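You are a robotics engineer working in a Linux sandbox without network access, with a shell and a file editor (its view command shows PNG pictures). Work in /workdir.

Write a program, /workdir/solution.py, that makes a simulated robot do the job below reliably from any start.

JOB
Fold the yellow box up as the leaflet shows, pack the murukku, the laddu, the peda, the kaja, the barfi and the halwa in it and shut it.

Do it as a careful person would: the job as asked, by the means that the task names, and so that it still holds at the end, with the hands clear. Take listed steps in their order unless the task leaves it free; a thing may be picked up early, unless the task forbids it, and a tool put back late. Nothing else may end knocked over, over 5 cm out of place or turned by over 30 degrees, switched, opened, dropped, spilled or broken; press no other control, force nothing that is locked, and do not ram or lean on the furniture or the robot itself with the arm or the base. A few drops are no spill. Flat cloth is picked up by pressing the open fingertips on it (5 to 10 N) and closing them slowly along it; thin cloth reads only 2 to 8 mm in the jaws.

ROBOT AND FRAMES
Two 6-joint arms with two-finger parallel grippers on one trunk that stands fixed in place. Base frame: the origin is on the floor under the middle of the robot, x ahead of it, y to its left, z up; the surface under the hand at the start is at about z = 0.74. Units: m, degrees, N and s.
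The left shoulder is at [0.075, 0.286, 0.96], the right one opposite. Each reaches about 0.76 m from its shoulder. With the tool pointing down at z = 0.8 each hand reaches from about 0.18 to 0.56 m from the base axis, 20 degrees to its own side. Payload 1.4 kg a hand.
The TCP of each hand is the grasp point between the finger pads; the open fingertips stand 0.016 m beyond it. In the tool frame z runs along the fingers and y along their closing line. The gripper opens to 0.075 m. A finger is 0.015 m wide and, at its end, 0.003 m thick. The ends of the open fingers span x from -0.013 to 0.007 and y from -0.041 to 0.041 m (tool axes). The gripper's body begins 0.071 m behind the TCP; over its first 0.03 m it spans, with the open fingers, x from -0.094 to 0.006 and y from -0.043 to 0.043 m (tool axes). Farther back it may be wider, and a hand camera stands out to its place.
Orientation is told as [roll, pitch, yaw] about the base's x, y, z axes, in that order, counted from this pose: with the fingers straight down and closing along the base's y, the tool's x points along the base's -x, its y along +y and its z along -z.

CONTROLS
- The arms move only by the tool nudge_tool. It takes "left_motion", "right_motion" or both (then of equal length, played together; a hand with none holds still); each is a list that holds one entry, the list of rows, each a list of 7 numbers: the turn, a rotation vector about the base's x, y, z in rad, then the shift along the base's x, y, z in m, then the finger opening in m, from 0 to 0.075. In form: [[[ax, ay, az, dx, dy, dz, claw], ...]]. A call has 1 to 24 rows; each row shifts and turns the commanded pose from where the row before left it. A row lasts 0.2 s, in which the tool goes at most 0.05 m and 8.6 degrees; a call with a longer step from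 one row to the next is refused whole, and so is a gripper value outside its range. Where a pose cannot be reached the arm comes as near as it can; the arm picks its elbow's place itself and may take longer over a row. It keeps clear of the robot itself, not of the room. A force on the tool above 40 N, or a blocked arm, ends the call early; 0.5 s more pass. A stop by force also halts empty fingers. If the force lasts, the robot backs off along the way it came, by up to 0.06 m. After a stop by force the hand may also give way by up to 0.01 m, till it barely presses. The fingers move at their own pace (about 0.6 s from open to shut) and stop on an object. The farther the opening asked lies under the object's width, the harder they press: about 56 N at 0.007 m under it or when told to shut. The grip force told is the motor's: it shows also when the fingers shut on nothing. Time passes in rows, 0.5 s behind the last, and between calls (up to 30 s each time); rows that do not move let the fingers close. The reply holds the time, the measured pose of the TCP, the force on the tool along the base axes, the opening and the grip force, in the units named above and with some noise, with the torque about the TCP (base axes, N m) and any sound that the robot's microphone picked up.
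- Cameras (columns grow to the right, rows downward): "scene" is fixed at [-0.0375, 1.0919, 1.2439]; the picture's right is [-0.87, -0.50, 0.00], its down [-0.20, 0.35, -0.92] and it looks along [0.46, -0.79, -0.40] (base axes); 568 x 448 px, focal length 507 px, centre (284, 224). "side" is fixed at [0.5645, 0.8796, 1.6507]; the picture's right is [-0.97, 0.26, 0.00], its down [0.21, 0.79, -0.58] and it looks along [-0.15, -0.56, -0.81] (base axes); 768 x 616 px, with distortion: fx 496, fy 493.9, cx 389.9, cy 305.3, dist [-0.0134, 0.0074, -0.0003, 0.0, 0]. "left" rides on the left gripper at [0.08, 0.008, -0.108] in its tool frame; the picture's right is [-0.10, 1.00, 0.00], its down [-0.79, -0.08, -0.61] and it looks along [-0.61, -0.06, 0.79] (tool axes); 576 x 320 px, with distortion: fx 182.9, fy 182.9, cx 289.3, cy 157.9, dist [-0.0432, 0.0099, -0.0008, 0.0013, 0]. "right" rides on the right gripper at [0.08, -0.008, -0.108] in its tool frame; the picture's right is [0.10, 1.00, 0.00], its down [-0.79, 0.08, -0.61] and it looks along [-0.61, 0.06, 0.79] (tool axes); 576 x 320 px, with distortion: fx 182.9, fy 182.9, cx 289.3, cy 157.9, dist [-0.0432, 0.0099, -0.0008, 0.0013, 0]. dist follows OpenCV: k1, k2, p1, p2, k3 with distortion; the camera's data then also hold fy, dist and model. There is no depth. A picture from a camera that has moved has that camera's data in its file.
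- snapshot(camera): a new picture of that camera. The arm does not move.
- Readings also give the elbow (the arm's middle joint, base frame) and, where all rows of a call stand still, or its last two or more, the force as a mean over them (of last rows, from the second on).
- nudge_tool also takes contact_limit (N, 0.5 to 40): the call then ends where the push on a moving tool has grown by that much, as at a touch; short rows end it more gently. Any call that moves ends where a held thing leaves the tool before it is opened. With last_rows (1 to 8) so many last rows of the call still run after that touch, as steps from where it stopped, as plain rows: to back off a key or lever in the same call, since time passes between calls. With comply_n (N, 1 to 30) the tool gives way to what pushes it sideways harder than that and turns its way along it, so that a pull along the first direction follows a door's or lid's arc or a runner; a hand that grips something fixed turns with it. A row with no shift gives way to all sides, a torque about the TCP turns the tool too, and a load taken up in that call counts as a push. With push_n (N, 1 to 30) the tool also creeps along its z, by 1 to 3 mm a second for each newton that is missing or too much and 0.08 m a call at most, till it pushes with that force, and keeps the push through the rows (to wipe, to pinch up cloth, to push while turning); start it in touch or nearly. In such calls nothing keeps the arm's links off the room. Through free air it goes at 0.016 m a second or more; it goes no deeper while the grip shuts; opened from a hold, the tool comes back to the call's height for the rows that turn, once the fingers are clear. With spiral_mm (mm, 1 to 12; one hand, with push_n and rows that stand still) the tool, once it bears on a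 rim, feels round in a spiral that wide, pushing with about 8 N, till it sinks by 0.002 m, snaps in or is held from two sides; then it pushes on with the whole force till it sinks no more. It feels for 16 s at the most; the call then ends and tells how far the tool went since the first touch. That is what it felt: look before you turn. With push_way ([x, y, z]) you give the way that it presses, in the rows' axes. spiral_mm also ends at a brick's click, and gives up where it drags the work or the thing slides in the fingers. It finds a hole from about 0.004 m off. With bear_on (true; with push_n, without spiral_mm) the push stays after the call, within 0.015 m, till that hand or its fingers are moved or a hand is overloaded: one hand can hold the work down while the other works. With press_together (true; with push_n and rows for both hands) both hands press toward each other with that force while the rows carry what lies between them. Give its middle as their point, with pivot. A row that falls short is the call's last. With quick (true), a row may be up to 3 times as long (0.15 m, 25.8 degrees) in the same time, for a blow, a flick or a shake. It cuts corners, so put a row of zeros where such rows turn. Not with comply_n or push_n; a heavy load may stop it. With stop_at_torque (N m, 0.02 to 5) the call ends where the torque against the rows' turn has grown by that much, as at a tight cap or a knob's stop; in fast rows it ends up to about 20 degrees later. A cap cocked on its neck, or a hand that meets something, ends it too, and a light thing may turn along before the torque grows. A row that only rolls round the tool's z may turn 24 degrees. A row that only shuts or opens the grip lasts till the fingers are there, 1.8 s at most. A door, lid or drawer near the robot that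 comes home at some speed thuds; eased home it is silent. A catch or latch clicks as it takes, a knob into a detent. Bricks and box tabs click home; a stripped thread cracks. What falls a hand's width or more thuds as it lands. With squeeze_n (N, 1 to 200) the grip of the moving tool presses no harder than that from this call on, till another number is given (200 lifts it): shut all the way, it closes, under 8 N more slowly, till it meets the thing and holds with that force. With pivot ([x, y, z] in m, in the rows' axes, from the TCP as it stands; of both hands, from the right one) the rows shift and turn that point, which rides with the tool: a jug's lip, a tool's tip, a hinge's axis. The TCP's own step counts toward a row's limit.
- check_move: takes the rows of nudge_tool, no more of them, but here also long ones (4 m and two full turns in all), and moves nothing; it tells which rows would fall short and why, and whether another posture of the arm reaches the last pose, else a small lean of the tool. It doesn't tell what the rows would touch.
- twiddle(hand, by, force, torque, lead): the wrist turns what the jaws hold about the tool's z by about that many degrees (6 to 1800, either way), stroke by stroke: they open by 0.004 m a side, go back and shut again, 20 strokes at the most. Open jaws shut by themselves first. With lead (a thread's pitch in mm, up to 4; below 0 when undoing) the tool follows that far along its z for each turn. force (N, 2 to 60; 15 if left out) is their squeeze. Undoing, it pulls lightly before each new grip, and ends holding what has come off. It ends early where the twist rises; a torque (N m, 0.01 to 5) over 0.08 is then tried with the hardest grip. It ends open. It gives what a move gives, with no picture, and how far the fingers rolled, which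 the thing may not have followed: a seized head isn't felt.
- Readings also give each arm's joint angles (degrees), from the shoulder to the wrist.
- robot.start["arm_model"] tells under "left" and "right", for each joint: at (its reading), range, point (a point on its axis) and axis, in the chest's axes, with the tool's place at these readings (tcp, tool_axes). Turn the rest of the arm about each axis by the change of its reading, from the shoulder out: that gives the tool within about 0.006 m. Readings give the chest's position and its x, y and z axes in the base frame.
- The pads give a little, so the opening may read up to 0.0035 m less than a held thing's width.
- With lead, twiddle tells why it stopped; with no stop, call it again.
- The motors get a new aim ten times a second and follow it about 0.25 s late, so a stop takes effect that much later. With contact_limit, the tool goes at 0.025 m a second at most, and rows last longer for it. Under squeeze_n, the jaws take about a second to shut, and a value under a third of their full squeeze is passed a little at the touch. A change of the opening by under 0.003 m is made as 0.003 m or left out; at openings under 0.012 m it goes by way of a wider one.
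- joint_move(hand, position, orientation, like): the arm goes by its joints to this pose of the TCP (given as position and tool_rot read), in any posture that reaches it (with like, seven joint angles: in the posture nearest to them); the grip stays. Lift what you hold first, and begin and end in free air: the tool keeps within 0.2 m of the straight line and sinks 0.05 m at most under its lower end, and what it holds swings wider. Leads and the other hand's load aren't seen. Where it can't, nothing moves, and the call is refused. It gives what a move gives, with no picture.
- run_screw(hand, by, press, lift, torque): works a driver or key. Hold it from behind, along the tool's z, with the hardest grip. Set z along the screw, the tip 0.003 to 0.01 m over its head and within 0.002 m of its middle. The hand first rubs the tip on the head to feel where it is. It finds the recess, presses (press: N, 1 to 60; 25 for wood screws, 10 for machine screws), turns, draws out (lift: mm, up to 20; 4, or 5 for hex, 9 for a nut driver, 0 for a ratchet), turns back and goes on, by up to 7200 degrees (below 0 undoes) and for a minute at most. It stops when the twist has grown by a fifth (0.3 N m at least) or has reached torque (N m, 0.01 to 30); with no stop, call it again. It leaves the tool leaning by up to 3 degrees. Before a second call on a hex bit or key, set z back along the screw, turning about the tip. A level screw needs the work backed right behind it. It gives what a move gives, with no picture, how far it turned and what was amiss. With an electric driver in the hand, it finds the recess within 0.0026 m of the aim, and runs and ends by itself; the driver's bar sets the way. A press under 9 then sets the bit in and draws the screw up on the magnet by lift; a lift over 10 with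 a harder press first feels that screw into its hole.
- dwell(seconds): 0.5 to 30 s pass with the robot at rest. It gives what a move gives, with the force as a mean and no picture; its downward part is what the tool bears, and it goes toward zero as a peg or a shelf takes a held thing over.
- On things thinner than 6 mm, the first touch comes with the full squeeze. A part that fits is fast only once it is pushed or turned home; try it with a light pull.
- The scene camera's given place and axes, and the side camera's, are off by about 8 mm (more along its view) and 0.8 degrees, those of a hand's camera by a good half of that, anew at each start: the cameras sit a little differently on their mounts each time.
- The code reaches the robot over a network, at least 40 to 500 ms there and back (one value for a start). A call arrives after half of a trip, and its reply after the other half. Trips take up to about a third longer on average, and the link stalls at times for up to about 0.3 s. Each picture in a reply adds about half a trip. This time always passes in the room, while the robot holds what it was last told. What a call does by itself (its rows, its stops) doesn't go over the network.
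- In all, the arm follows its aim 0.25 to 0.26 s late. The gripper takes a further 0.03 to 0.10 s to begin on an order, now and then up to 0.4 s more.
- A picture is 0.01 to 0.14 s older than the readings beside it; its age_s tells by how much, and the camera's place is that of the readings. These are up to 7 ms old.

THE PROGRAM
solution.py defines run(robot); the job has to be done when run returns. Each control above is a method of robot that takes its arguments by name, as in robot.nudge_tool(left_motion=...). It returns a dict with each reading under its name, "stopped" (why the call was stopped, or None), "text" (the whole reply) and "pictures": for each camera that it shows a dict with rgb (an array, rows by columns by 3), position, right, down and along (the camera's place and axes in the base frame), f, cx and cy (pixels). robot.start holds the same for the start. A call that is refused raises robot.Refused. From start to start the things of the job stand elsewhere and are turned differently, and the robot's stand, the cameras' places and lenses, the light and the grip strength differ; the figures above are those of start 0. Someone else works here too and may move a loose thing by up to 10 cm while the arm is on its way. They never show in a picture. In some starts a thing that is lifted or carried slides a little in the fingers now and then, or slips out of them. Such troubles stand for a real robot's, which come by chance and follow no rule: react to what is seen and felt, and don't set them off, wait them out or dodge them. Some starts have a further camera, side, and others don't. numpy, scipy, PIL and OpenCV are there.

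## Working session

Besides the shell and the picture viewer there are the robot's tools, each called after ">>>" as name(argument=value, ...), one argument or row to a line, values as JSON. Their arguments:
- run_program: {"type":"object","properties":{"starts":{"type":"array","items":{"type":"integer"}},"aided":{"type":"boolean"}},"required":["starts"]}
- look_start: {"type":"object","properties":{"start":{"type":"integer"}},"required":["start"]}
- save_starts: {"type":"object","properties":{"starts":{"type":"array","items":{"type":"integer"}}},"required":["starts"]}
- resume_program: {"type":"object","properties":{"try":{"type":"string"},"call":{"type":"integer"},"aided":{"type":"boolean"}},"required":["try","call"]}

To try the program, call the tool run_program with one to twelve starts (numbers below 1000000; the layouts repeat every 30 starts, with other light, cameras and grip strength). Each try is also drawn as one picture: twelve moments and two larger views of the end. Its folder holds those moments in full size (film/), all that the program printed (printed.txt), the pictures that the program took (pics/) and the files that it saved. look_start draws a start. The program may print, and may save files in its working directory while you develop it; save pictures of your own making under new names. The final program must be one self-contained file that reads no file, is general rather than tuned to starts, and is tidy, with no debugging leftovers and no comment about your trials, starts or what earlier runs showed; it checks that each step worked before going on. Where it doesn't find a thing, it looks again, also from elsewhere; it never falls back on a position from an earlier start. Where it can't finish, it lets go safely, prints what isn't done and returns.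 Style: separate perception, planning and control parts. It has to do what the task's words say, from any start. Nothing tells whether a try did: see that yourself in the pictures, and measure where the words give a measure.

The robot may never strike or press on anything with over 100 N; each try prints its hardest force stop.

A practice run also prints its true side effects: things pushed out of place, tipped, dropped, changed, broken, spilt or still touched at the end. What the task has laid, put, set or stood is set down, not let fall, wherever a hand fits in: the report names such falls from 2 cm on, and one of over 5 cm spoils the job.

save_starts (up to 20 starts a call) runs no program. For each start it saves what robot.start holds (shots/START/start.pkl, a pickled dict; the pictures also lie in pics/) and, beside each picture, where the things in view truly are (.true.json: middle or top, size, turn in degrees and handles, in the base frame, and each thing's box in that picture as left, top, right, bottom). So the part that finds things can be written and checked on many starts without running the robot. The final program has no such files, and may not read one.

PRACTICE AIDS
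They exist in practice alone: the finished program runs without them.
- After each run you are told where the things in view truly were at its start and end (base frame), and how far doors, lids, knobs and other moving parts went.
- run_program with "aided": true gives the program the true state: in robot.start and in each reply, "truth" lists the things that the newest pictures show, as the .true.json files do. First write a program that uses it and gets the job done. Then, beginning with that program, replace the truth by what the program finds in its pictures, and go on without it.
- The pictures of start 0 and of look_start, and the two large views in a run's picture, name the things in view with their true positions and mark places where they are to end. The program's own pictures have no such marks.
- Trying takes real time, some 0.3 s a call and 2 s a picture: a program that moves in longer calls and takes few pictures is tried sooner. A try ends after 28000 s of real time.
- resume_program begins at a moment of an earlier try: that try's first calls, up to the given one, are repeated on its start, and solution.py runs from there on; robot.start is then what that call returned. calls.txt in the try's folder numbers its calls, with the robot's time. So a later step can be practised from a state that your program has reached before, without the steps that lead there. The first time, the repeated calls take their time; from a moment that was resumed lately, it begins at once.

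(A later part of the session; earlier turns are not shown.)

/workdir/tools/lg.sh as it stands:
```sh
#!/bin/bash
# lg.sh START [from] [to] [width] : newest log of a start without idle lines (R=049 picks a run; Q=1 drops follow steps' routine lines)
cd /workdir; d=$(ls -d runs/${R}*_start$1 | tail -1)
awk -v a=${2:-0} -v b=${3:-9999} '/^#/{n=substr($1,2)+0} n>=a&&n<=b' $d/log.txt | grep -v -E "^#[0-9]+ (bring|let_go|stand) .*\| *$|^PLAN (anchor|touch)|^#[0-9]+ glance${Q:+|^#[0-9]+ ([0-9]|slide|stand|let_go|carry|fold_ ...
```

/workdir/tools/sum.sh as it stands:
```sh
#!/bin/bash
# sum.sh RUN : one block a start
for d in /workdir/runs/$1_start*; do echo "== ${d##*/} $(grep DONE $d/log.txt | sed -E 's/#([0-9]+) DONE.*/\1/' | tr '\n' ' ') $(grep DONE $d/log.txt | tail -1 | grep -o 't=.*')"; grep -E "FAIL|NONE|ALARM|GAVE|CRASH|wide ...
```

```bash
cd /workdir; tools/sum.sh 067 | cut -c1-400; grep -n "^def \|^class \|    def " src/d_control.py src/e_job.py src/c_steps.py
```

```text
== 067_start10 31 133 200 253 274 328 348 506 525 547 562 643 671 694 703  t=1484 real=1796 cpu=136
#70 FAIL stopped in row 4 (right hand): the arm was blocked (hand on something outside)
#136 STOP bring row 8 (row 8: the arm can't take that pose from this posture; short by 0.015 m and 6.0 degrees) | 
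#136 FAIL row 8 (row 8: the arm can't take that pose from this posture; short by 0.015 m and 6.0 degrees)
#138 STOP retreat row 1 (row 1: the arm can't take that pose from this posture; short by 0.018 m and 2.0 degrees) | 
#141 STOP retreat row 2 (row 2: the arm can't take that pose from this posture; short by 0.025 m and 2.0 degrees) | 
#243 FAIL row 10 (row 10: the arm would meet the other arm; short by 0.014 m and 0.0 degrees)
#614 ALARM 137,107,9 true -2,-2,-1
#646 ALARM 129,54,14 true -2,0,0
== 067_start12 31 96 181 231 267 300 321 390 409 433 447 531 548 569 578  t=1168 real=1486 cpu=146
#461 FAIL the laddu is not where it was
#473 FAIL the laddu is not where it was
== 067_start14 31 87 140 175 195 226 262 333 383 406 420 486 521 545 574  t=1233 real=1570 cpu=159
#324 FAIL stopped in row 7 (left hand): the arm was blocked
#558 ALARM 282,213,8 true -1,-1,1
== 067_start15 32 136 236 271 293 326 347 405 423 446 460 529 546 567 576  t=1268 real=1609 cpu=139
== 067_start16 31 96 151 186 207 239 259 315 361 383 397 458 493 513 522  t=1053 real=1379 cpu=130
== 067_start17 32 164 243 291 312 345 365 438 484 506 520 596 613 640 649  t=1417 real=1777 cpu=168
#246 STOP bring row 3 (row 3: the arm would meet the other arm; short by 0.008 m and 3.0 degrees) | 
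#246 FAIL row 3 (row 3: the arm would meet the other arm; short by 0.008 m and 3.0 degrees)
#248 STOP retreat row 1 (row 1: the arm would meet the other arm; short by 0.014 m and 5.0 degrees) | 
#530 FAIL the murukku is not in the fingers
#630 FAIL row 1 (row 1: the arm can't take that pose from this posture; short by 0.0 m and 4.0 degrees)
== 067_start18 30 130 184 221 242 277 298 417 437 459 474 563  t=1187 real=1472 cpu=118
#72 FAIL stopped in row 13 (left hand): the force on the tool passed its limit at 40 N (the readings are from after the stop); th
#121 FAIL row 2 (row 2: the arm would meet the robot's body; short by 0.003 m and 0.0 degrees)
#327 FAIL the front wall still lies flat, or an ear has come undone
#505 ALARM 100,32,15 true -1,-1,0
GAVE UP lower the lid it did not work, though tried again and again
== 067_start19 31 99 153 200 221 271 292 405 425 447 461 551  t=1183 real=1460 cpu=130
#312 FAIL the front wall still lies flat, or an ear has come undone
#489 FAIL stopped in row 5 (right hand): the held thing left the tool
#680 ALARM 261,159,8 true 1,8,-1
GAVE UP lower the lid it did not work, though tried again and again
== 067_start4 32 85 137 173 194 245 265 330 349 371 386 453  t=1003 real=1263 cpu=102
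#528 ALARM 156,94,11 true -2,0,0
GAVE UP lower the lid it did not work, though tried again and again
== 067_start6 32 96 147 182 204 237 258 333 352 374 389 469  t=1011 real=1292 cpu=108
#424 FAIL the kaja is not in the fingers
#554 FAIL stopped in row 9 (left hand): the force on the tool passed its limit at 40 N (the readings are from after the stop); the
#573 LOOK wide 156/380
#591 ALARM 190,29,96 true -4,-9,-5
GAVE UP lower the lid it did not work, though tried again and again
== 067_start8 31 85 137 172 192 227 247  t=464 real=659 cpu=47
#268 FAIL the front wall still lies flat, or an ear has come undone
#275 FAIL the hands have no room to move the box
#348 FAIL stopped in row 4 (left hand): the held thing left the tool
#377 FAIL stopped in row 4 (left hand): the held thing left the tool
#386 LOOK wide 44/232
#390 LOOK wide 31/342
#394 LOOK wide 50/348
GAVE UP roll the front wall over the box was not found
== 067_start9 30 102 159 192 214 249 269 337 369 398 414 497  t=1118 real=1443 cpu=144
#352 FAIL row 1 (row 1: the arm would meet the other arm; short by 0.006 m and 1.0 degrees)
#361 LOOK wide 27/266
#365 LOOK wide 69/408
#369 LOOK wide 328/353 297,232,-23 e -3,0,1 bw=39(-1) l=18(+0) lbe=85(-2) rbe=84(-4)
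#369 FAIL the hands have no room to move the box
#443 FAIL the peda is not in the fingers
#518 ALARM 254,60,11 true 34,-5,3
#524 LOOK wide 75/385
#528 FAIL the hands have no room, wherever the box lies
#534 FAIL the hands have no room, wherever the box lies
#541 FAIL the hands have no room, wherever the box lies
#547 FAIL the hands have no room, wherever the box lies
#554 FAIL the hands have no room, wherever the box lies
GAVE UP lower the lid it did not work, though tried again and again
src/d_control.py:7:class Hand:
src/d_control.py:10:    def __init__(self, name, start):
src/d_control.py:25:    def restart(self):
src/d_control.py:33:    def read(self, reply):
src/d_control.py:40:    def pose(self):
src/d_control.py:47:    def learn_drag(self):
src/d_control.py:55:    def learn_height(self, pose):
src/d_control.py:62:    def tip(self):
src/d_control.py:65:    def holding(self):
src/d_control.py:68:    def goal(self):
src/d_control.py:71:    def postures(self):
src/d_control.py:74:    def add_row(self, q, push):
src/d_control.py:85:    def to(self, pose=None, grip=None, force=np.zeros(3), step=0.03, rows=1):
src/d_control.py:97:    def rise(self, height):
src/d_control.py:100:    def back_off(self):
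src/d_control.py:103:    def parked(self):
src/d_control.py:106:    def swing(self, way):
src/d_control.py:115:class Rig:
src/d_control.py:118:    def __init__(self, robot):
src/d_control.py:123:    def other(self, hand):
src/d_control.py:126:    def view(self, hand, reply=None):
src/d_control.py:130:    def views(self, reply=None):
src/d_control.py:133:    def play(self, rest=1, squeeze=FIRM):
src/d_control.py:154:    def recover(self, rows, stopped, short):
src/d_control.py:166:    def anchor(self, hand):
src/d_control.py:175:    def bring(self, goals, blocks, squeeze=FIRM):
src/d_control.py:187:    def retreat(self):
src/d_control.py:204:def follow(rig, hand, stroke, push, most, step):
src/d_control.py:225:def bent_to(box, name, hand):
src/d_control.py:231:def stand(rig, poses):
src/d_control.py:240:def hold_down(rig, helper, pose):
src/d_control.py:246:def let_go(rig, helper):
src/d_control.py:251:def slide(rig, box, target, plan):
src/d_control.py:269:def carry(rig, box, target, plan):
src/d_control.py:282:def crease_side(rig, box, name, hand, stroke, bend):
src/d_control.py:293:def raise_side(rig, box, name, bend, plan):
src/d_control.py:334:def fold_ear(rig, box, name, last, plan):
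src/d_control.py:346:def tip_over(rig, plan):
src/d_control.py:358:def roll_front(rig, box, plan):
src/d_control.py:377:def pinch_home(rig, box, hand):
src/d_control.py:381:    def at(u, lean):
src/d_control.py:395:def lift_lid(rig, box, plan, blocks):
src/d_control.py:414:def bite(rig, plan):
src/d_control.py:421:def crease_tuck(rig, plan):
src/d_control.py:430:def pick(rig, hand, path):
src/d_control.py:438:def put(rig, hand, path):
src/d_control.py:446:def lower_lid(rig, box, plan):
src/d_control.py:462:def tuck_in(rig, box, plan):
src/d_control.py:476:def press_lid(rig, plan):
src/e_job.py:12:def spread(spans):
src/e_job.py:17:def about(box, names, span, step):
src/e_job.py:21:def both(hinge, *span):
src/e_job.py:25:def front_doubt():
src/e_job.py:32:def lid_doubts():
src/e_job.py:41:class Job:
src/e_job.py:44:    def __init__(self, rig):
src/e_job.py:52:    def steps(self):
src/e_job.py:67:    def reached(self, goal, slack=0.0):
src/e_job.py:70:    def achieve(self, act, goal):
src/e_job.py:81:    def attempt(self, act, failures):
src/e_job.py:95:    def take_views(self, targets, wish):
src/e_job.py:101:    def survey(self):
src/e_job.py:122:    def look(self):
src/e_job.py:139:    def look_for_sweets(self):
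src/e_job.py:161:    def sweets(self):
src/e_job.py:164:    def check_box(self, views):
src/e_job.py:173:    def approach(self, goals, grips=(0.0, 0.0)):
src/e_job.py:179:    def hover(self, plan, height=0.06):
src/e_job.py:182:    def move_box(self, target):
src/e_job.py:195:    def station(self, x, planning, *details, reluctance=1.8):
src/e_job.py:205:    def overbend(self, name, first, rest):
src/e_job.py:213:    def raise_side(self, name):
src/e_job.py:222:    def fold_ear(self, name):
src/e_job.py:230:    def mend_ears(self, end):
src/e_job.py:234:    def close_front(self):
src/e_job.py:257:    def lift_lid(self):
src/e_job.py:266:    def crease_wings(self):
src/e_job.py:273:    def crease_tuck(self):
src/e_job.py:280:    def pack(self):
src/e_job.py:292:    def pack_next(self):
src/e_job.py:315:    def lower_lid(self):
src/e_job.py:322:    def tuck_in(self):
src/e_job.py:331:    def press_lid(self):
src/e_job.py:336:    def press_home(self):
src/e_job.py:346:def run(robot):
src/c_steps.py:18:def sprung(angle):
src/c_steps.py:23:def rocking(box, name, along):
src/c_steps.py:30:def side_stroke(box, name, axes, first, last):
src/c_steps.py:42:def ear_angles(box, name, last):
src/c_steps.py:46:def ear_stroke(box, name, axes, angles):
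src/c_steps.py:55:def jam_risk(box, name, poses, angles):
src/c_steps.py:64:def front_stroke(box, axes, keys, depth):
src/c_steps.py:82:def front_keys(box):
src/c_steps.py:90:def lid_course(box, totals):
src/c_steps.py:96:def lid_stroke(box, axes, side, totals):
src/c_steps.py:103:def bites(box, name, spots, slants, last):
src/c_steps.py:118:def wing_stroke(box, side, first, last):
src/c_steps.py:139:def tuck_stroke(box, ahead, left, yaw, across):
src/c_steps.py:148:def sweet_blocks(sweets, without=()):
src/c_steps.py:153:def free_spots(packed):
src/c_steps.py:164:def transfers(hand, name, pose, spots, blocks):
src/c_steps.py:184:def correction(name, planned, found):
src/c_steps.py:193:def first_plan(poses, planning):
src/c_steps.py:201:class Planner:
src/c_steps.py:204:    def __init__(self, hands):
src/c_steps.py:209:    def furnish(self, tray=None, leaflet=None):
src/c_steps.py:217:    def blocks(self, box=None, without=()):
src/c_steps.py:220:    def places(self, box, x, reluctance):
src/c_steps.py:222:        def gaps(poses):
src/c_steps.py:236:    def views(self, box, targets, wish):
src/c_steps.py:248:    def slide(self, box, target):
src/c_steps.py:262:    def carry(self, box, target):
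src/c_steps.py:274:    def with_hold(self, box, stroke, costs, force, touched, spots, swept=()):
src/c_steps.py:280:    def raise_side(self, box, name):
src/c_steps.py:291:    def fold_ear(self, box, name, last):
src/c_steps.py:301:    def tip_over(self, box):
src/c_steps.py:313:    def roll_front(self, box):
src/c_steps.py:324:    def lift_lid(self, box, target):
src/c_steps.py:342:    def crease_wings(self, box):
src/c_steps.py:351:    def crease_tuck(self, box):
src/c_steps.py:361:    def pack(self, box, loose, packed):
src/c_steps.py:377:    def lower_lid(self, box):
src/c_steps.py:386:    def tuck_in(self, box):
src/c_steps.py:398:    def press_lid(self, box):
```

```bash
cd /workdir; cat src/e_job.py
```

```text
# ======================================================================== the job

# Wishes for the left hand's view (the right one mirrors it): lean ahead, lean to the left, yaw and distance.
CALIBRATION = [(5, -10, -40, 0.3), (0, 0, -85, 0.24), (25, -25, -30, 0.26), (30, 0, 20, 0.3),
               (5, -25, 60, 0.25), (0, 0, 10, 0.34), (0, 15, -20, 0.22), (15, -5, -55, 0.21)]
OUTLOOKS = [(10, -12, -45, 0.28), (0, -5, -20, 0.33), (10, -25, -75, 0.3)]
# The poses that the box should have before it's worked on differ in how far ahead it lies.
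NEAREST, NEAR, MIDDLE, FAR = 0.34, 0.365, 0.42, 0.445
LOWERED = {"back wall": 80.0, "lid": 56.0}


def spread(spans):
    """A doubt: all the ways in which some hinges may stand, each within its span of angles."""
    return dict(zip(spans, grid(*(np.arange(*span) for span in spans.values()))))


def about(box, names, span, step):
    return spread({name: (box.angles[name] - span, box.angles[name] + span + 1.0, step) for name in names})


def both(hinge, *span):
    return [spread({hand + hinge: span}) for hand in HANDS]


def front_doubt():
    """The front wall is latched, or it has sprung back from somewhere on its way."""
    stages = [(0, 0), (15, 0), (30, 2), (45, 4), (50, 15), (52, 32), (55, 50)]
    rows = [[Box.LATCHED[name] for name in FRONT]] + [(wall, *stage) for wall in range(5, 66, 4) for stage in stages]
    return dict(zip(FRONT, np.transpose(rows)))


def lid_doubts():
    """The lid is down with its flap tucked in, or anywhere with its flap out. Each wing is inside the box or not."""
    totals = np.r_[182.0:166.0:-3.0, 176.0:18.0:-3.0]
    wall, wing = np.interp(totals, (19.0, 55.0, 95.0, 135.0), (5.0, 37.0, 65.0, 89.5)), np.where(totals > 135.0, 89.0, 56.0)
    flap = np.r_[[92.0] * 6, np.interp(totals[6:], (173.0, 176.0), (63.0, 45.0))]
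    return ([{"back wall": wall, "lid": totals - wall, "tuck flap": flap, "left wing": wing, "right wing": wing}]
            + [{hand + " wing": (89.0, 56.0, 40.0, 20.0, 0.0)} for hand in HANDS])


class Job:
    """Takes the steps in their order, looks after each and repeats what did not work."""

    def __init__(self, rig):
        self.rig, self.planner = rig, Planner(rig.hands)
        self.box = self.tray = None
        self.doubts = []                    # how hinges may have changed since the last look
        self.loose, self.packed = {}, {}    # poses of sweets, in the base frame and in the box's
        self.bends = {}                     # how far hinges have been overbent
        self.wary = True

    def steps(self):
        """For each step: its name, what does it, and the least angles that show it done."""
        steps = [("raise the " + name, functools.partial(self.raise_side, name), {name: 88.5}) for name in ("right side", "left side")]
        for name in ("right front ear", "left front ear", "right back ear", "left back ear"):
            steps.append(("fold the " + name, functools.partial(self.fold_ear, name), {name: 81.5}))
        return steps + [
            ("roll the front wall over", self.close_front, {"front wall": 84.0, "inner wall": 85.0}),
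            ("raise the back wall", self.lift_lid, {"back wall": 28.0, "lid": 9.0}),
            ("fold the wings", self.crease_wings, {"left wing": 42.0, "right wing": 42.0}),
            ("fold the tuck flap", self.crease_tuck, {"tuck flap": 50.0}),
            ("pack the sweets", self.pack, None),
            ("lower the lid", self.lower_lid, LOWERED),
            ("tuck the flap in", self.tuck_in, {"lid": 76.0, "tuck flap": 85.0}),
            ("press the lid home", self.press_home, None)]

    def reached(self, goal, slack=0.0):
        return all(self.box.angles[name] > least - slack for name, least in goal.items())

    def achieve(self, act, goal):
        if goal is None:
            return act()
        for failures, slack in enumerate((0.0, 0.0, 1.0, 3.0, 4.0, 5.0, 5.0)):
            if self.reached(goal, slack):
                return
            self.attempt(act, failures)
            self.look()
        if not self.reached(goal, 5.0):
            raise Failure("it did not work, though tried again and again")

    def attempt(self, act, failures):
        """Tells whether the act ran through. The more often it has failed, the more its plans are varied."""
        for hand in self.rig.hands:
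            hand.variety = np.interp(failures, (0, 1, 5), (0.0, 0.1, 1.0))
        try:
            act()
            return True
        except Failure as failure:
            print("Trying again:", failure)
            self.rig.retreat()
            return False

    # ---- looking

    def take_views(self, targets, wish):
        for hand in self.rig.hands:
            hand.grip = 0.0
        self.rig.bring(self.planner.views(self.box, targets, wish), self.planner.blocks(self.box))
        return self.rig.views()

    def survey(self):
        """Find the blank, the tray and the leaflet, and calibrate the arms."""
        views, self.box = self.rig.views(self.rig.robot.start), Box(shift(0.4, 0.1, TABLE_Z))
        for yaw in (10.0, -15.0, 30.0):
            for hand in self.rig.hands:
                hand.grip = 0.0
            self.rig.bring({hand: shift(0.32, 0.08 + 0.16 * hand.side, 0.96) @ leaning(5.0, 0.0, yaw) for hand in self.rig.hands}, [])
            views += self.rig.views()
            self.box = find_blank(views, self.box)[0]
            self.planner.furnish(leaflet=find_leaflet(views, self.box))
            views = []
            for wish in CALIBRATION:
                with contextlib.suppress(Failure):
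                    views += self.take_views(apply(self.box.pose, [(0.0, 0.08, 0.0), (0.0, -0.1, 0.0)]), wish)
            (self.box, share), self.tray = find_blank(views, self.box), find_tray(views)
            note('survey', len(views), round(share, 2), np.round(find_leaflet(views, self.box), 2).tolist())  # DEV
            if len(views) >= 10 and share > 0.85 and self.tray is not None:
                return self.planner.furnish(self.tray, find_leaflet(views, self.box))
            views = []
        raise Failure("the blank and the tray were not found")

    def look(self):
        """Find the box anew, with the hinges that are in doubt. If that fails, doubt more of them and look from elsewhere."""
        points = self.box.edges(Box.moved_by([name for doubt in self.doubts for name in doubt] or ["floor"]))[0]
        target = (self.box.pose[:3, 3] + points.mean(0)) / 2
        for *wish, distance in OUTLOOKS:
            with contextlib.suppress(Failure):
                views = self.take_views([target, target], (*wish, distance))
                found = find_box(views, self.box, self.doubts)
                found = self.judge(views, found)  # DEV
                if found:
                    tray = find_tray(views)
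                    self.box, self.doubts, self.tray = found, [], self.tray if tray is None else tray
                    return self.planner.furnish(self.tray)
            settled = {"left side", "right side"}.union(self.box.held(), *self.doubts)
            self.doubts = self.doubts + [about(self.box, [name], 40, 4) for name, angle in self.box.angles.items() if abs(angle) > 8.0 and name not in settled]
        raise Failure("the box was not found")

    def look_for_sweets(self):
        """Find every sweet that isn't known to be in the box, and check on those that are."""
        found, sure = {}, set()
        box, tray = self.box.pose[:3, 3], self.tray[:3, 3]
        for targets, wish in (([box, tray], (0, 0, 0, 0.27)), ([box, tray + 0.08 * X], (10, 0, -30, 0.33)),
                              ([box, (box + tray) / 2], (0, -10, -60, 0.3)), ([(box + tray) / 2, tray], (10, 0, 20, 0.33))):
            with contextlib.suppress(Failure):
                for view in self.take_views(targets, wish):
                    for name, fit in find_sweets(view, self.box, self.tray, self.sweets()).items():
                        found[name] = min(fit, found.get(name, fit), key=lambda fit: fit[0])
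            self.judge_sweets(found)  # DEV
            sure = {name for name, (doubt, _) in found.items() if doubt < 2.3}
            if len(sure | set(self.packed)) == len(SWEETS):
                break
        self.loose = {}
        for name in sure | set(found) - set(self.packed):
            self.packed.pop(name, None)
            if self.box.holds(found[name][1]):
                self.packed[name] = inverse(self.box.pose) @ found[name][1]
            else:
                self.loose[name] = found[name][1]

    def sweets(self):
        return self.loose | {name: self.box.pose @ pose for name, pose in self.packed.items()}

    def check_box(self, views):
        """Make sure that the box has not been moved, unless it has just been looked for because of that."""
        self.wary = not (self.wary and box_has_moved(views, self.box))
        self.judge_glance(views)  # DEV
        if not self.wary:
            raise Failure("the box is not where it was")

    # ---- getting ready

    def approach(self, goals, grips=(0.0, 0.0)):
        for hand, grip in zip(goals, grips):
            hand.grip = grip
        self.rig.bring({hand: hand.parked() for hand in self.rig.hands} | goals, self.planner.blocks(self.box))
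        self.check_box([self.rig.view(hand) for hand in goals])

    def hover(self, plan, height=0.06):
        self.approach({hand: shift(z=height) @ path[0] for hand, path in plan.items()})

    def move_box(self, target):
        """Carry the box by its sides once the ears brace them; until then, slide it."""
        if min(self.box.angles[name] for name in Box.PANELS if "ear" in name) > 50.0:
            plan = self.planner.carry(self.box, target)
            self.hover(plan, 0.04)
            self.doubts = both(" side", 76, 104, 3)
            carry(self.rig, self.box, target, plan)
        else:
            plan = self.planner.slide(self.box, target)
            self.hover(plan)
            slide(self.rig, self.box, target, plan)
        self.box = self.box.at(target)

    def station(self, x, planning, *details, reluctance=1.8):
        """Have the box lie about this far ahead, at a pose for which the step can be planned, and give that plan."""
        for moves in range(1, 5):
            pose, plan = first_plan(self.planner.places(self.box, x, reluctance * moves), lambda pose: planning(self.box.at(pose), *details))
            if pose is self.box.pose:
                return plan
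            self.move_box(pose)
            self.look()
        raise Failure("the box does not come to lie where the hands have room")

    def overbend(self, name, first, rest):
        """How far to bend a hinge for it to come to this rest, going by where it came to rest the last time."""
        short = rest - self.box.angles[name]
        self.bends[name] = min(self.bends.get(name, first) + (short < 25.0) * np.clip(short / 0.6, 0.0, 10.0), first + 16.0)
        return self.bends[name]

    # ---- the steps

    def raise_side(self, name):
        plan = self.station(NEAR, self.planner.raise_side, name)
        self.hover(plan, 0.06 + 0.04 * (self.box.angles[name] > 30.0))
        ears = [name.replace("side", end) for end in ("front ear", "back ear")]
        bend = self.overbend(name, 156.0, 92.0)
        box, self.box = self.box, self.box.folded({name: 92.0})
        self.doubts = [spread({name: (0, 110, 3)})] + [spread({ear: (-52, 20, 4)}) for ear in ears]
        raise_side(self.rig, box, name, bend, plan)

    def fold_ear(self, name):
        last = self.overbend(name, 162.0, 85.0)
        plan = self.station(MIDDLE if "front" in name else NEAR, self.planner.fold_ear, name, last)
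        self.hover(plan)
        box, self.box = self.box, self.box.folded({name: sprung(last)})
        self.doubts = [spread({Box.PARENT[name]: (66, 112, 3)}), spread({name: (-50, 130, 3)})]
        fold_ear(self.rig, box, name, last, plan)

    def mend_ears(self, end):
        for name in (f"{hand} {end} ear" for hand in HANDS):
            self.achieve(functools.partial(self.fold_ear, name), {name: 79.0})

    def close_front(self):
        self.mend_ears("front")
        if self.box.angles["front wall"] < 12.0:
            plan = self.station(FAR, self.planner.tip_over)
            self.approach({hand: path[0] @ shift(z=-0.06) for hand, path in plan.items()}, [0.034])
            self.box = self.box.folded({"front wall": 21.0})
            self.doubts = [spread({"front wall": (0, 50, 2)}), *both(" side", 70, 104, 3), *both(" front ear", 45, 112, 3)]
            tip_over(self.rig, plan)
            self.look()
        if not self.reached({"front wall": 12.0, "left front ear": 74.0, "right front ear": 74.0}):
            raise Failure("the front wall still lies flat, or an ear has come undone")
        if not self.reached({"left side": 89.0, "right side": 89.0}):
            self.move_box(self.box.pose)
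            self.look()
        plan = self.station(FAR, self.planner.roll_front)
        self.hover(plan)
        self.doubts, self.rig.clicks = [front_doubt(), *both(" back ear", 60, 110, 3)], 0
        try:
            roll_front(self.rig, self.box, plan)
        finally:
            if self.rig.clicks > 1:
                self.box, self.doubts = self.box.folded(Box.LATCHED), self.doubts[1:]

    def lift_lid(self):
        self.mend_ears("back")
        target, plan = first_plan(self.planner.places(self.box, NEAR, 0.0), functools.partial(self.planner.lift_lid, self.box))
        _, helper = plan
        self.approach({helper: plan[helper][0] @ shift(z=-0.06)}, [0.04])
        box, self.box = self.box.at(target), self.box.at(target).folded({"back wall": 40.0, "lid": 17.0})
        self.doubts = [spread({"back wall": (0, 70, 3), "lid": (0, 40, 5)})]
        lift_lid(self.rig, box, plan, self.planner.blocks(box.at(tilted(target, 17.0))))

    def crease_wings(self):
        plan = self.station(NEAREST, self.planner.crease_wings)
        self.approach({hand: path[0] for hand, path in plan.items()}, [BITE[0], BITE[0]])
        self.box = self.box.folded({"left wing": 56.0, "right wing": 56.0})
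        self.doubts = [about(self.box, ("back wall", "lid"), 9, 3)] + both(" wing", 0, 100, 5)
        bite(self.rig, plan)

    def crease_tuck(self):
        plan = self.station(NEAREST, self.planner.crease_tuck, reluctance=3.0)
        self.approach({hand: path[0] for hand, path in plan.items()}, [BITE[0], 0.04])
        self.box = self.box.folded({"tuck flap": 65.0})
        self.doubts = [about(self.box, ("back wall", "lid"), 9, 3), spread({"tuck flap": (0, 110, 5)})]
        crease_tuck(self.rig, plan)

    def pack(self):
        self.look_for_sweets()
        failures = 0
        for _ in range(4 * len(SWEETS)):
            if self.loose and failures < 7:
                failures = 0 if self.attempt(self.pack_next, failures) else failures + 1
                if failures or not self.loose:
                    self.look()
                    self.look_for_sweets()
        if len(self.packed) < len(SWEETS):
            raise Failure("not in the box: " + ", ".join(name for name in SWEETS if name not in self.packed))

    def pack_next(self):
        rig, name = self.rig, next(name for name in SWEETS if name in self.loose)
        (hand, path), = self.station(NEAREST, self.planner.pack, self.loose, self.packed, reluctance=4.0).items()
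        hand.grip = min(SWEETS[name][0] + 0.026, WIDE)
        rig.bring({rig.other(hand): rig.other(hand).parked(), hand: path[0]}, self.planner.blocks(self.box))
        found = find_sweets(rig.view(hand), self.box, self.tray, self.sweets())
        self.judge_sweets({n: found[n] for n in found if n == name})  # DEV
        take = correction(name, self.loose[name], found.get(name)) @ path[:3]
        pick(rig, hand, take)
        try:
            card = [block.grown(0.018) for block in panel_blocks(self.box)] + [Block(self.box.pose, [-0.1, -0.11, 0.0], [0.1, 0.11, 0.06])]
            rig.bring({hand: path[3]}, self.planner.blocks() + card, GENTLE)
            self.check_box([rig.view(hand)])
        except Failure:
            if hand.holding():
                rig.bring({hand: take[0]}, self.planner.blocks(self.box), GENTLE)
                put(rig, hand, take)
            raise
        if not hand.holding():
            raise Failure(f"the {name} is not in the fingers")
        put(rig, hand, path[3:])
        self.packed[name] = inverse(self.box.pose) @ path[5] @ inverse(path[2]) @ self.loose.pop(name)

    def lower_lid(self):
        plan = self.station(NEAREST, self.planner.lower_lid, reluctance=3.0)
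        self.hover(plan, 0.04)
        box, self.box = self.box, self.box.folded({"back wall": 89.0, "lid": 68.0, "left wing": 89.0, "right wing": 89.0})
        self.doubts = lid_doubts()
        lower_lid(self.rig, box, plan)

    def tuck_in(self):
        self.achieve(self.lower_lid, LOWERED)
        plan = self.station(NEAREST, self.planner.tuck_in, reluctance=4.0)
        (worker, path), (helper, stops) = plan.items()
        self.approach({worker: path[0], helper: shift(z=0.06) @ stops[0]}, [0.036, 0.0])
        self.box = self.box.folded({"lid": 90.0, "tuck flap": 90.0})
        self.doubts = lid_doubts()
        tuck_in(self.rig, self.box, plan)

    def press_lid(self):
        plan = self.station(NEAREST, self.planner.press_lid, reluctance=20.0)
        self.hover(plan)
        press_lid(self.rig, plan)

    def press_home(self):
        for failures in range(4):
            pressed = self.attempt(self.press_lid, failures)
            self.doubts = lid_doubts()
            self.look()
            if pressed and self.reached({"lid": 87.0, "tuck flap": 80.0, "left wing": 80.0, "right wing": 80.0}):
                return
        raise Failure("the lid does not stay shut")


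def run(robot):
    job = Job(Rig(robot))
    steps = [("find the things", job.survey, None)] + job.steps()
    for number, (_, act, goal) in enumerate(steps):
        try:
            job.achieve(act, goal)
        except (Failure, robot.Refused) as failure:
            print(f"Not done: {', '.join(task for task, _, _ in steps[number:])} ({failure}).")
            job.rig.retreat()
            break
    else:
        print("The box is folded, packed and shut.")
    with contextlib.suppress(Failure):
        job.rig.bring({hand: hand.parked() for hand in job.rig.hands}, job.planner.blocks(job.box))
```

```bash
cd /workdir; R=067 tools/lg.sh 4 453 520 260; sed -n '/^def lower_lid/,$p' src/d_control.py; sed -n '/^def lid_course/,/^def sweet_blocks/p' src/c_steps.py; sed -n '/    def lower_lid/,$p' src/c_steps.py
```

```text
#453 SWEETS mur 1.1 e -4,1 ped 1.6 e -2,0 lad 2.3 e -3,-3
#453 DONE pack the sweets t=1003 real=1263 cpu=102
PLAN lower the lid l10:0.27 r7:0.21 gap 59
#457 1 s5.5 l 183,122,121 e 0,1,0 F 2,1,0 r 184,-124,120 e 0,1,3 F -3,-3,-1 | 347,147,-5 bw=34
#458 2 s5.5 l 177,101,125 e 1,-3,0 F 2,3,0 r 177,-102,125 e 1,5,3 F -4,-6,-1 | bw=33 lw=88 rw=90
#459 3 s5.5 l 176,89,126 e 1,-1,-1 F 2,5,0 r 176,-89,126 e -1,-1,3 F -2,-8,0 | 346,148,-5 lw=103 rw=103
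#460 3 s5.4 l 176,89,126 e 1,-1,-1 F 2,5,0 r 176,-89,126 e -1,-1,3 F -1,-7,-0
#461 7 s5.3 l 111,89,149 e 3,-1,-1 F 3,4,0 r 111,-89,149 e 3,2,1 F 3,-2,1 | 344,147,-4 bw=48 lw=104 l=30 rw=109
#462 10 s4.9 l 60,89,146 e 3,-1,-3 F 3,3,1 r 60,-89,146 e 5,2,2 F 2,-2,1 | lbe=89 lw=102 l=40 rw=106
#463 13 s4.5 l 13,89,126 e 0,-1,-3 F 3,3,1 r 13,-89,126 e 4,5,3 F 2,-3,2 | 345,149,-3 lw=99 l=46 rw=102
#464 15 s3.8 l -8,89,104 e -1,-2,-1 F 1,4,0 r -8,-89,104 e 2,5,3 F 0,-4,4 | 346,148,-3 lw=98 l=54 rw=100
#465 18 s3.0 l -21,89,66 e 0,-4,17 F -5,7,19 r -21,-89,66 e 4,6,16 F -4,-9,12 | 347,149,-3 ls=92 lw=97 l=58 rw=98
#466 lower_lid l -21,114,116 e 2,-6,0 F 1,0,-2 r -21,-114,116 e -2,4,-2 F 0,0,-2 | 348,148,-3 lbe=86 ls=90 rs=90
#470 LOOK 239/284 347,149,-2 e 0,0,0 bw=37 l=28 tf=62 lw=58 rw=61
PLAN lower the lid l10:0.28 r9:0.18 gap 72
#471 bring l 156,138,174 e 0,2,0 F -3,0,0 | lw=59 l=27
#472 bring r 155,-136,175 e 0,2,3 F -3,-2,0 | rw=63
#475 1 s5.5 l 156,120,134 e -3,1,-2 F 2,0,0 r 155,-118,135 e -1,-2,0 F -3,-2,0 | bw=38
#476 2 s5.5 l 150,100,137 e -2,-4,-2 F 2,3,0 r 150,-100,137 e -1,2,1 F -2,-4,-1 | 349,148,-3 bw=37 lw=88 l=28 rw=90
#477 3 s5.5 l 150,89,137 e -2,-2,-3 F 3,5,0 r 150,-89,137 e -2,-1,0 F -1,-8,0 | 348,149,-3 lw=103 rw=105
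#478 3 s5.5 l 150,89,137 e -2,-2,-3 F 1,5,-1 r 150,-89,137 e -2,-1,0 F -1,-7,1
#479 7 s5.4 l 89,89,149 e -1,0,-5 F 2,4,1 r 89,-89,149 e 0,0,-2 F 3,-3,1 | 347,149,-3 lbe=87 l=42 rw=106
#480 10 s5.3 l 44,89,141 e -1,-1,-3 F 3,5,1 r 44,-89,141 e 1,1,0 F 2,-3,1 | 346,150,-2 lbe=88 lw=102 l=45 rw=101
#481 13 s5.2 l 5,89,120 e 1,-1,0 F 0,5,2 r 5,-89,120 e 7,2,5 F 1,-5,4 | 347,151,-2 lw=100 l=54
#482 15 s4.7 l -10,89,100 e 2,-3,3 F 0,6,4 r -10,-89,100 e 6,4,9 F 2,-5,4 | lbe=96 lw=98 l=58 rw=99
#483 18 s4.0 l -21,89,66 e 5,-6,23 F -8,10,23 r -21,-89,66 e 10,7,28 F -3,-11,17 | 347,152,-2 ls=92 lw=99 rs=91 rw=100
#484 lower_lid l -21,114,116 e 0,-6,1 F 0,0,-2 r -21,-114,116 e -4,5,0 F 0,1,-2 | lbe=88 ls=91
#486 bring r -8,-58,163 e 0,3,2 F -3,-3,-2 | rw=63
#488 LOOK 249/285 345,153,-2 e -1,0,0 bw=42 l=27 tf=61 lw=57 rw=59(-4)
PLAN lower the lid l9:0.18 r7:0.10 gap 78
#489 bring l 147,139,179 e -3,1,-2 F 1,0,1 | lw=59 l=29 tf=62
#493 1 s5.5 l 147,121,139 e -4,1,-1 F 2,1,0 r 146,-120,140 e -1,1,-1 F -2,-3,-1 | bw=39
#494 2 s5.5 l 140,101,142 e -1,-4,-2 F 3,3,1 r 140,-100,142 e -1,3,-1 F -2,-5,-1 | 347,153,-2 bw=38 lw=87 l=30 rw=89
#495 3 s5.5 l 139,89,142 e -1,-4,-3 F 2,5,1 r 139,-89,142 e -3,1,-1 F -2,-8,-2 | 346,154,-3 lw=105 rw=107
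#496 3 s4.9 l 139,89,142 e -1,-5,-3 F 2,4,-0 r 139,-89,142 e -3,1,-1 F -3,-9,-0
#497 7 s4.2 l 81,89,149 e -1,0,-4 F 2,4,0 r 81,-89,149 e -1,2,-3 F 3,-1,2 | 345,155,-2 lw=103 l=43 rw=106
#498 10 s3.9 l 39,89,139 e 1,0,-3 F 2,4,0 r 39,-89,139 e 5,0,0 F 3,-2,1 | 345,154,-2 lw=100 l=48 rw=101
#499 13 s3.9 l 2,89,118 e -1,0,-1 F -1,4,2 r 2,-89,118 e 6,2,0 F 2,-2,1 | 346,154,-3 lbe=89 lw=98 l=55
#500 15 s3.8 l -11,89,98 e 0,-1,3 F 1,5,4 r -11,-89,98 e 4,3,5 F 0,-5,4 | ls=92 lw=97 l=57 rw=99
#501 18 s3.3 l -21,89,66 e 2,-4,24 F -4,10,22 r -21,-89,66 e 5,5,21 F -4,-9,14 | lw=98 l=58 rs=92 rw=98
#502 lower_lid l -21,114,116 e 1,-6,0 F -1,0,0 r -21,-114,116 e -3,4,-3 F 0,1,-1 | 346,152,-2 lbe=86 ls=90 rs=90
#506 LOOK 238/279 345,153,-2 e 0,0,0 bw=39 l=29 tf=61 lw=58 rw=61
PLAN lower the lid l7:0.18 r10:0.11 gap 77
#507 bring l 149,138,177 e -2,-2,-2 F -2,0,0 | lw=60 l=29
#508 bring r 148,-136,178 e 1,4,2 F -2,-1,-1 | rw=63
#511 1 s5.5 l 149,120,137 e -3,1,0 F 2,0,1 r 148,-118,138 e -3,0,0 F -2,-3,0 | bw=39
#512 2 s5.5 l 143,100,140 e -3,-3,-2 F 2,3,0 r 143,-100,140 e -3,3,0 F -1,-4,-1 | 346,153,-2 bw=38 lw=87 l=30 rw=89
#513 3 s5.5 l 142,89,140 e -2,-1,-2 F 1,5,0 r 142,-89,140 e -4,0,-1 F -1,-7,-0 | 345,153,-2 lw=101 rw=105
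#514 3 s5.4 l 142,89,140 e -2,-1,-2 F 2,5,0 r 142,-89,140 e -4,0,-1 F -1,-6,-0 | rw=106
#515 7 s5.3 l 83,89,149 e 1,-1,-4 F 3,4,0 r 83,-89,149 e -3,3,-3 F 2,-3,1 | lbe=87 l=42 rw=111
#516 10 s4.9 l 40,89,140 e 2,-2,-3 F 4,4,1 r 40,-89,140 e 3,5,3 F 2,-3,0 | 345,153,-1 lbe=88 l=44 rw=107
#517 13 s4.0 l 3,89,118 e 1,-1,-2 F 3,4,1 r 3,-89,118 e 2,6,3 F 2,-2,1 | 346,154,0 lw=98 l=56 rw=100
#518 15 s3.2 l -11,89,99 e -2,-2,-1 F 1,3,3 r -11,-89,99 e 3,7,7 F 0,-3,4 | 347,154,1 lw=94 l=58 rw=98
#519 18 s3.0 l -21,89,66 e 2,-6,11 F -3,7,13 r -21,-89,66 e 6,9,11 F -2,-5,7 | 349,153,1 ls=91 lw=93 rs=91
#520 lower_lid l -21,114,116 e -1,-4,2 F 0,-1,-1 r -21,-114,116 e -3,3,-3 F 1,0,-1 | lbe=87
def lower_lid(rig, box, plan):
    """Squeeze the wings in between two fingertips and swing the lid down until they stick inside the sides."""
    strokes, squeeze = {hand: wing_stroke(box, hand.side, 0.0, 0.0)[0] for hand in plan}, 5.5
    for part in ([0, 1], [2], [3], [3], [4, 5, 6, 7], [8, 9, 10], [11, 12, 13], [14, 15], [16, 17, 18]):
        for (hand, path), k in itertools.product(plan.items(), part):
            hand.to(path[k], force=strokes[hand].forces[k] + squeeze * strokes[hand].ways[k], rows=3)
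        rig.tag = f'{part[-1]} s{squeeze:.1f}'  # DEV
        rig.play()
        if part[-1] > 2:
            short = sum(strokes[hand].ways[-1] @ (path[part[-1], :3, 3] - hand.tip()) for hand, path in plan.items())
            squeeze = np.clip(squeeze + 120.0 * short, 3.0, 9.0)
    for hand, path in plan.items():
        hand.to(rows=4).to(shift(*(-0.025 * strokes[hand].ways[-1])) @ path[-1], rows=3).rise(0.05)
    rig.play()


def tuck_in(rig, box, plan):
    (worker, path), (helper, (behind, stop)) = plan.items()
    helper.to(behind, step=0.015).to(stop, rows=3)
    rig.play()
    for pose, (*_, push, press) in zip(path[1:], TUCK[1:]):
        worker.to(pose, force=push * box.pose[:3, 0] - press * Z, rows=3)
        helper.to(stop, force=-0.8 * push * box.pose[:3, 0], rows=3)
        with contextlib.suppress(Slip):     # the flap is meant to slide
            rig.play()
    helper.to(rows=2).to(behind, rows=2).rise(0.06)
    worker.to(grip=worker.grip + 0.006, force=worker.push, rows=3).to(rows=3).rise(0.06)
    rig.play()


def press_lid(rig, plan):
    for hand, (pose,) in plan.items():
        hand.to(pose, step=0.012).to(force=-7.0 * Z, rows=4).to(force=-7.0 * Z, rows=3).to(rows=3).rise(0.06)
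    rig.play()
def lid_course(box, totals):
    """How the back wall and the lid share these angles when they are first lifted."""
    lid = np.interp(totals, (30.0, 101.0, 140.0), (7.0, 10.0, 49.0))
    return box.folded({"back wall": totals - lid, "lid": lid})


def lid_stroke(box, axes, side, totals):
    """Shut fingers that reach under a wing take the lid through these angles."""
    lid = lid_course(box, totals).frame("lid")
    poses = placed(axes, apply(lid, [0.085, 0.135 * side, -0.008]) + 0.033 * axes[..., :3, 2])
    return Stroke(poses, lid[:, :3, 2], np.zeros((len(totals), 3)), 0.0 * totals)


def bites(box, name, spots, slants, last):
    """Paths on which wide jaws take a flap of the lid askew, shut on it, twist it and let it go, and their costs."""
    first, rest = box.angles[name], sprung(last)
    paths, costs, pinches = [], [], pinch_poses([(0.016, t) for t in spots], 180.0 + slants)
    pinches = pinches[pinches[:, 0, 0] + pinches[:, 0, 2] < -0.1]     # the fingers' slanted edges stay off the lid
    ends, askew = np.r_[1.0, np.zeros(10), 1.0], np.r_[np.ones(3), np.zeros(9)]
    for skew in np.unique(np.maximum(np.array([25.0, 35.0, 45.0, 55.0]) - first, 0.0)):
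        angles = np.r_[[first + skew] * 3, np.linspace(first + skew, last, 5), (last + rest) / 2, [rest] * 3]
        depth = 0.043 * (np.cos(np.radians(skew)) - 1.0)
        aside = (0.043 * np.sin(np.radians(skew)) + (0.016 + depth) * np.tan(np.radians(skew))) / 2
        paths.append(box.frame(name, angles) @ shift(depth * askew + 0.032 * ends, 0.0, -aside * askew) @ pinches[:, None] @ shift(z=-0.018 * ends))
        costs.append((skew / 70.0) ** 2 + 0.5 * (1.0 + pinches[:, 0, 2]))
    return np.concatenate(paths), np.concatenate(costs)


def wing_stroke(box, side, first, last):
    """Shut fingers press a wing in and go down with the lid, their lean changing from the first to the last.

    Gives the stroke and the box as it goes.
    """
    wing, inward = ("left" if side > 0 else "right") + " wing", -side * box.pose[:3, 1]
    totals = np.linspace(box.angles["back wall"] + box.angles["lid"], 160.0, 16)[[0, 0, 0, *range(16)]]
    shares = [(totals[0], box.angles["lid"])] + [key for key in ((95.0, 33.0), (131.0, 41.0), (181.0, 90.0)) if key[0] > totals[0] + 10.0]
    lid = np.interp(totals, *zip(*shares))
    course = box.folded({"back wall": totals - lid, "lid": lid, "left wing": 100.0, "right wing": 100.0})
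    drive = (-np.outer(np.interp(totals, (57.0, 95.0, 131.0), (0.0, 1.2, 1.4)), Z)
             - np.outer(np.interp(totals, (57.0, 85.0, 131.0), (0.0, 0.35, 0.1)), box.pose[:3, 0]))
    share = np.r_[0.0, 0.0, 0.5, np.ones(16)]
    axes = box.pose @ leaning(first + (last - first) * np.interp(totals, (57.0, 130.0), (0.0, 1.0)),
                              -side * np.interp(totals, (50.0, 85.0, 130.0), (8.0, 17.0, 22.0)))
    flap = course.frame(wing, box.angles[wing] * (1.0 - share) + 100.0 * share)
    points = (apply(flap, [0.043, -side * 0.105, -CARD / 2]) - np.r_[0.022, 0.004, 0.002, [-0.0005] * 16][:, None] * inward
              - 0.019 * np.where(share[:, None] > 0.0, flap[:, :3, 0], course.frame("lid")[:, :3, 2]))
    return Stroke(placed(axes, points), share[:, None] * inward, drive, 0.0 * share), course


def tuck_stroke(box, ahead, left, yaw, across):
    """The near finger pushes the tuck flap in; then the hand turns upright, so that the far one pushes the lid down."""
    lid, tuck, reach, lean, push, press = TUCK.T
    flap = box.folded({"back wall": 90.0, "lid": lid, "tuck flap": tuck}).frame("tuck flap")
    axes = box.pose @ leaning(ahead * lean, left, yaw)
    points = (flap @ shift(reach / 1000, across, -CARD / 2))[..., :3, 3] - 0.018 * np.sign(yaw)[..., None] * axes[..., :3, 1]
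    return Stroke(placed(axes, points), None, np.outer(push, box.pose[:3, 0]) - np.outer(press, Z), np.full(len(lid), 0.036))


def sweet_blocks(sweets, without=()):
    def lower_lid(self, box):
        first, last = grid((12, 20, 28, 36), (4, 12, 20))
        options = []
        for hand in self.hands:
            stroke, course = wing_stroke(box, hand.side, first[:, None], last[:, None])
            blocks = self.blocks(course, (hand.name + " wing", hand.name + " side", "lid"))
            options.append(Options(hand, stroke.poses, 1.0 + stroke.poses[:, :, 2, 2].mean(1), blocks, 0.0, stroke.forces + 6.0 * stroke.ways))
        return best_pair([options], "lower the lid")

    def tuck_in(self, box):
        """One hand stands behind the box as a stop while the other tucks the flap in."""
        ahead, left, yaw, across = (column[:, None] for column in grid((25, 32), (-12, 0, 12), (-90, 90), (-0.04, 0.0, 0.04)))
        stroke = tuck_stroke(box, ahead, left, yaw, across)
        costs = (np.abs(left) / 60 + 3.0 * np.abs(across) + (32 - ahead) / 70)[:, 0]
        back = box.pose[:3, 0]
        axes = box.pose @ leaning(*grid((0, 8, 16), (-25, -12, 0, 12, 25), (-60, -30, 0, 30, 60)))
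        stops = placed(axes, apply(box.pose, [0.089, 0.0, 0.03]) + np.maximum(bulge(axes, -back), bulge(axes, -back, 0.024)) * back)
        stops = np.stack([shift(*(0.012 * back)) @ stops, stops], 1)
        return best_pair([(Options(worker, stroke.poses, costs, self.blocks(), stroke.grips, stroke.forces),
                           Options(helper, stops, 1.0 + axes[:, 2, 2], self.blocks())) for worker, helper in self.pairs], "tuck the flap in")

    def press_lid(self, box):
        """Both hands press on the shut lid's front corners, where the flap and the wings stiffen it."""
        options = []
        for hand in self.hands:
            poses, costs = press_poses(box.pose @ shift(z=0.05), [(-0.062, 0.06 * hand.side), (-0.05, 0.075 * hand.side)])
            options.append(Options(hand, poses[:, None], costs, self.blocks(), force=-7.0 * Z))
        return best_pair([options], "press the lid")
```

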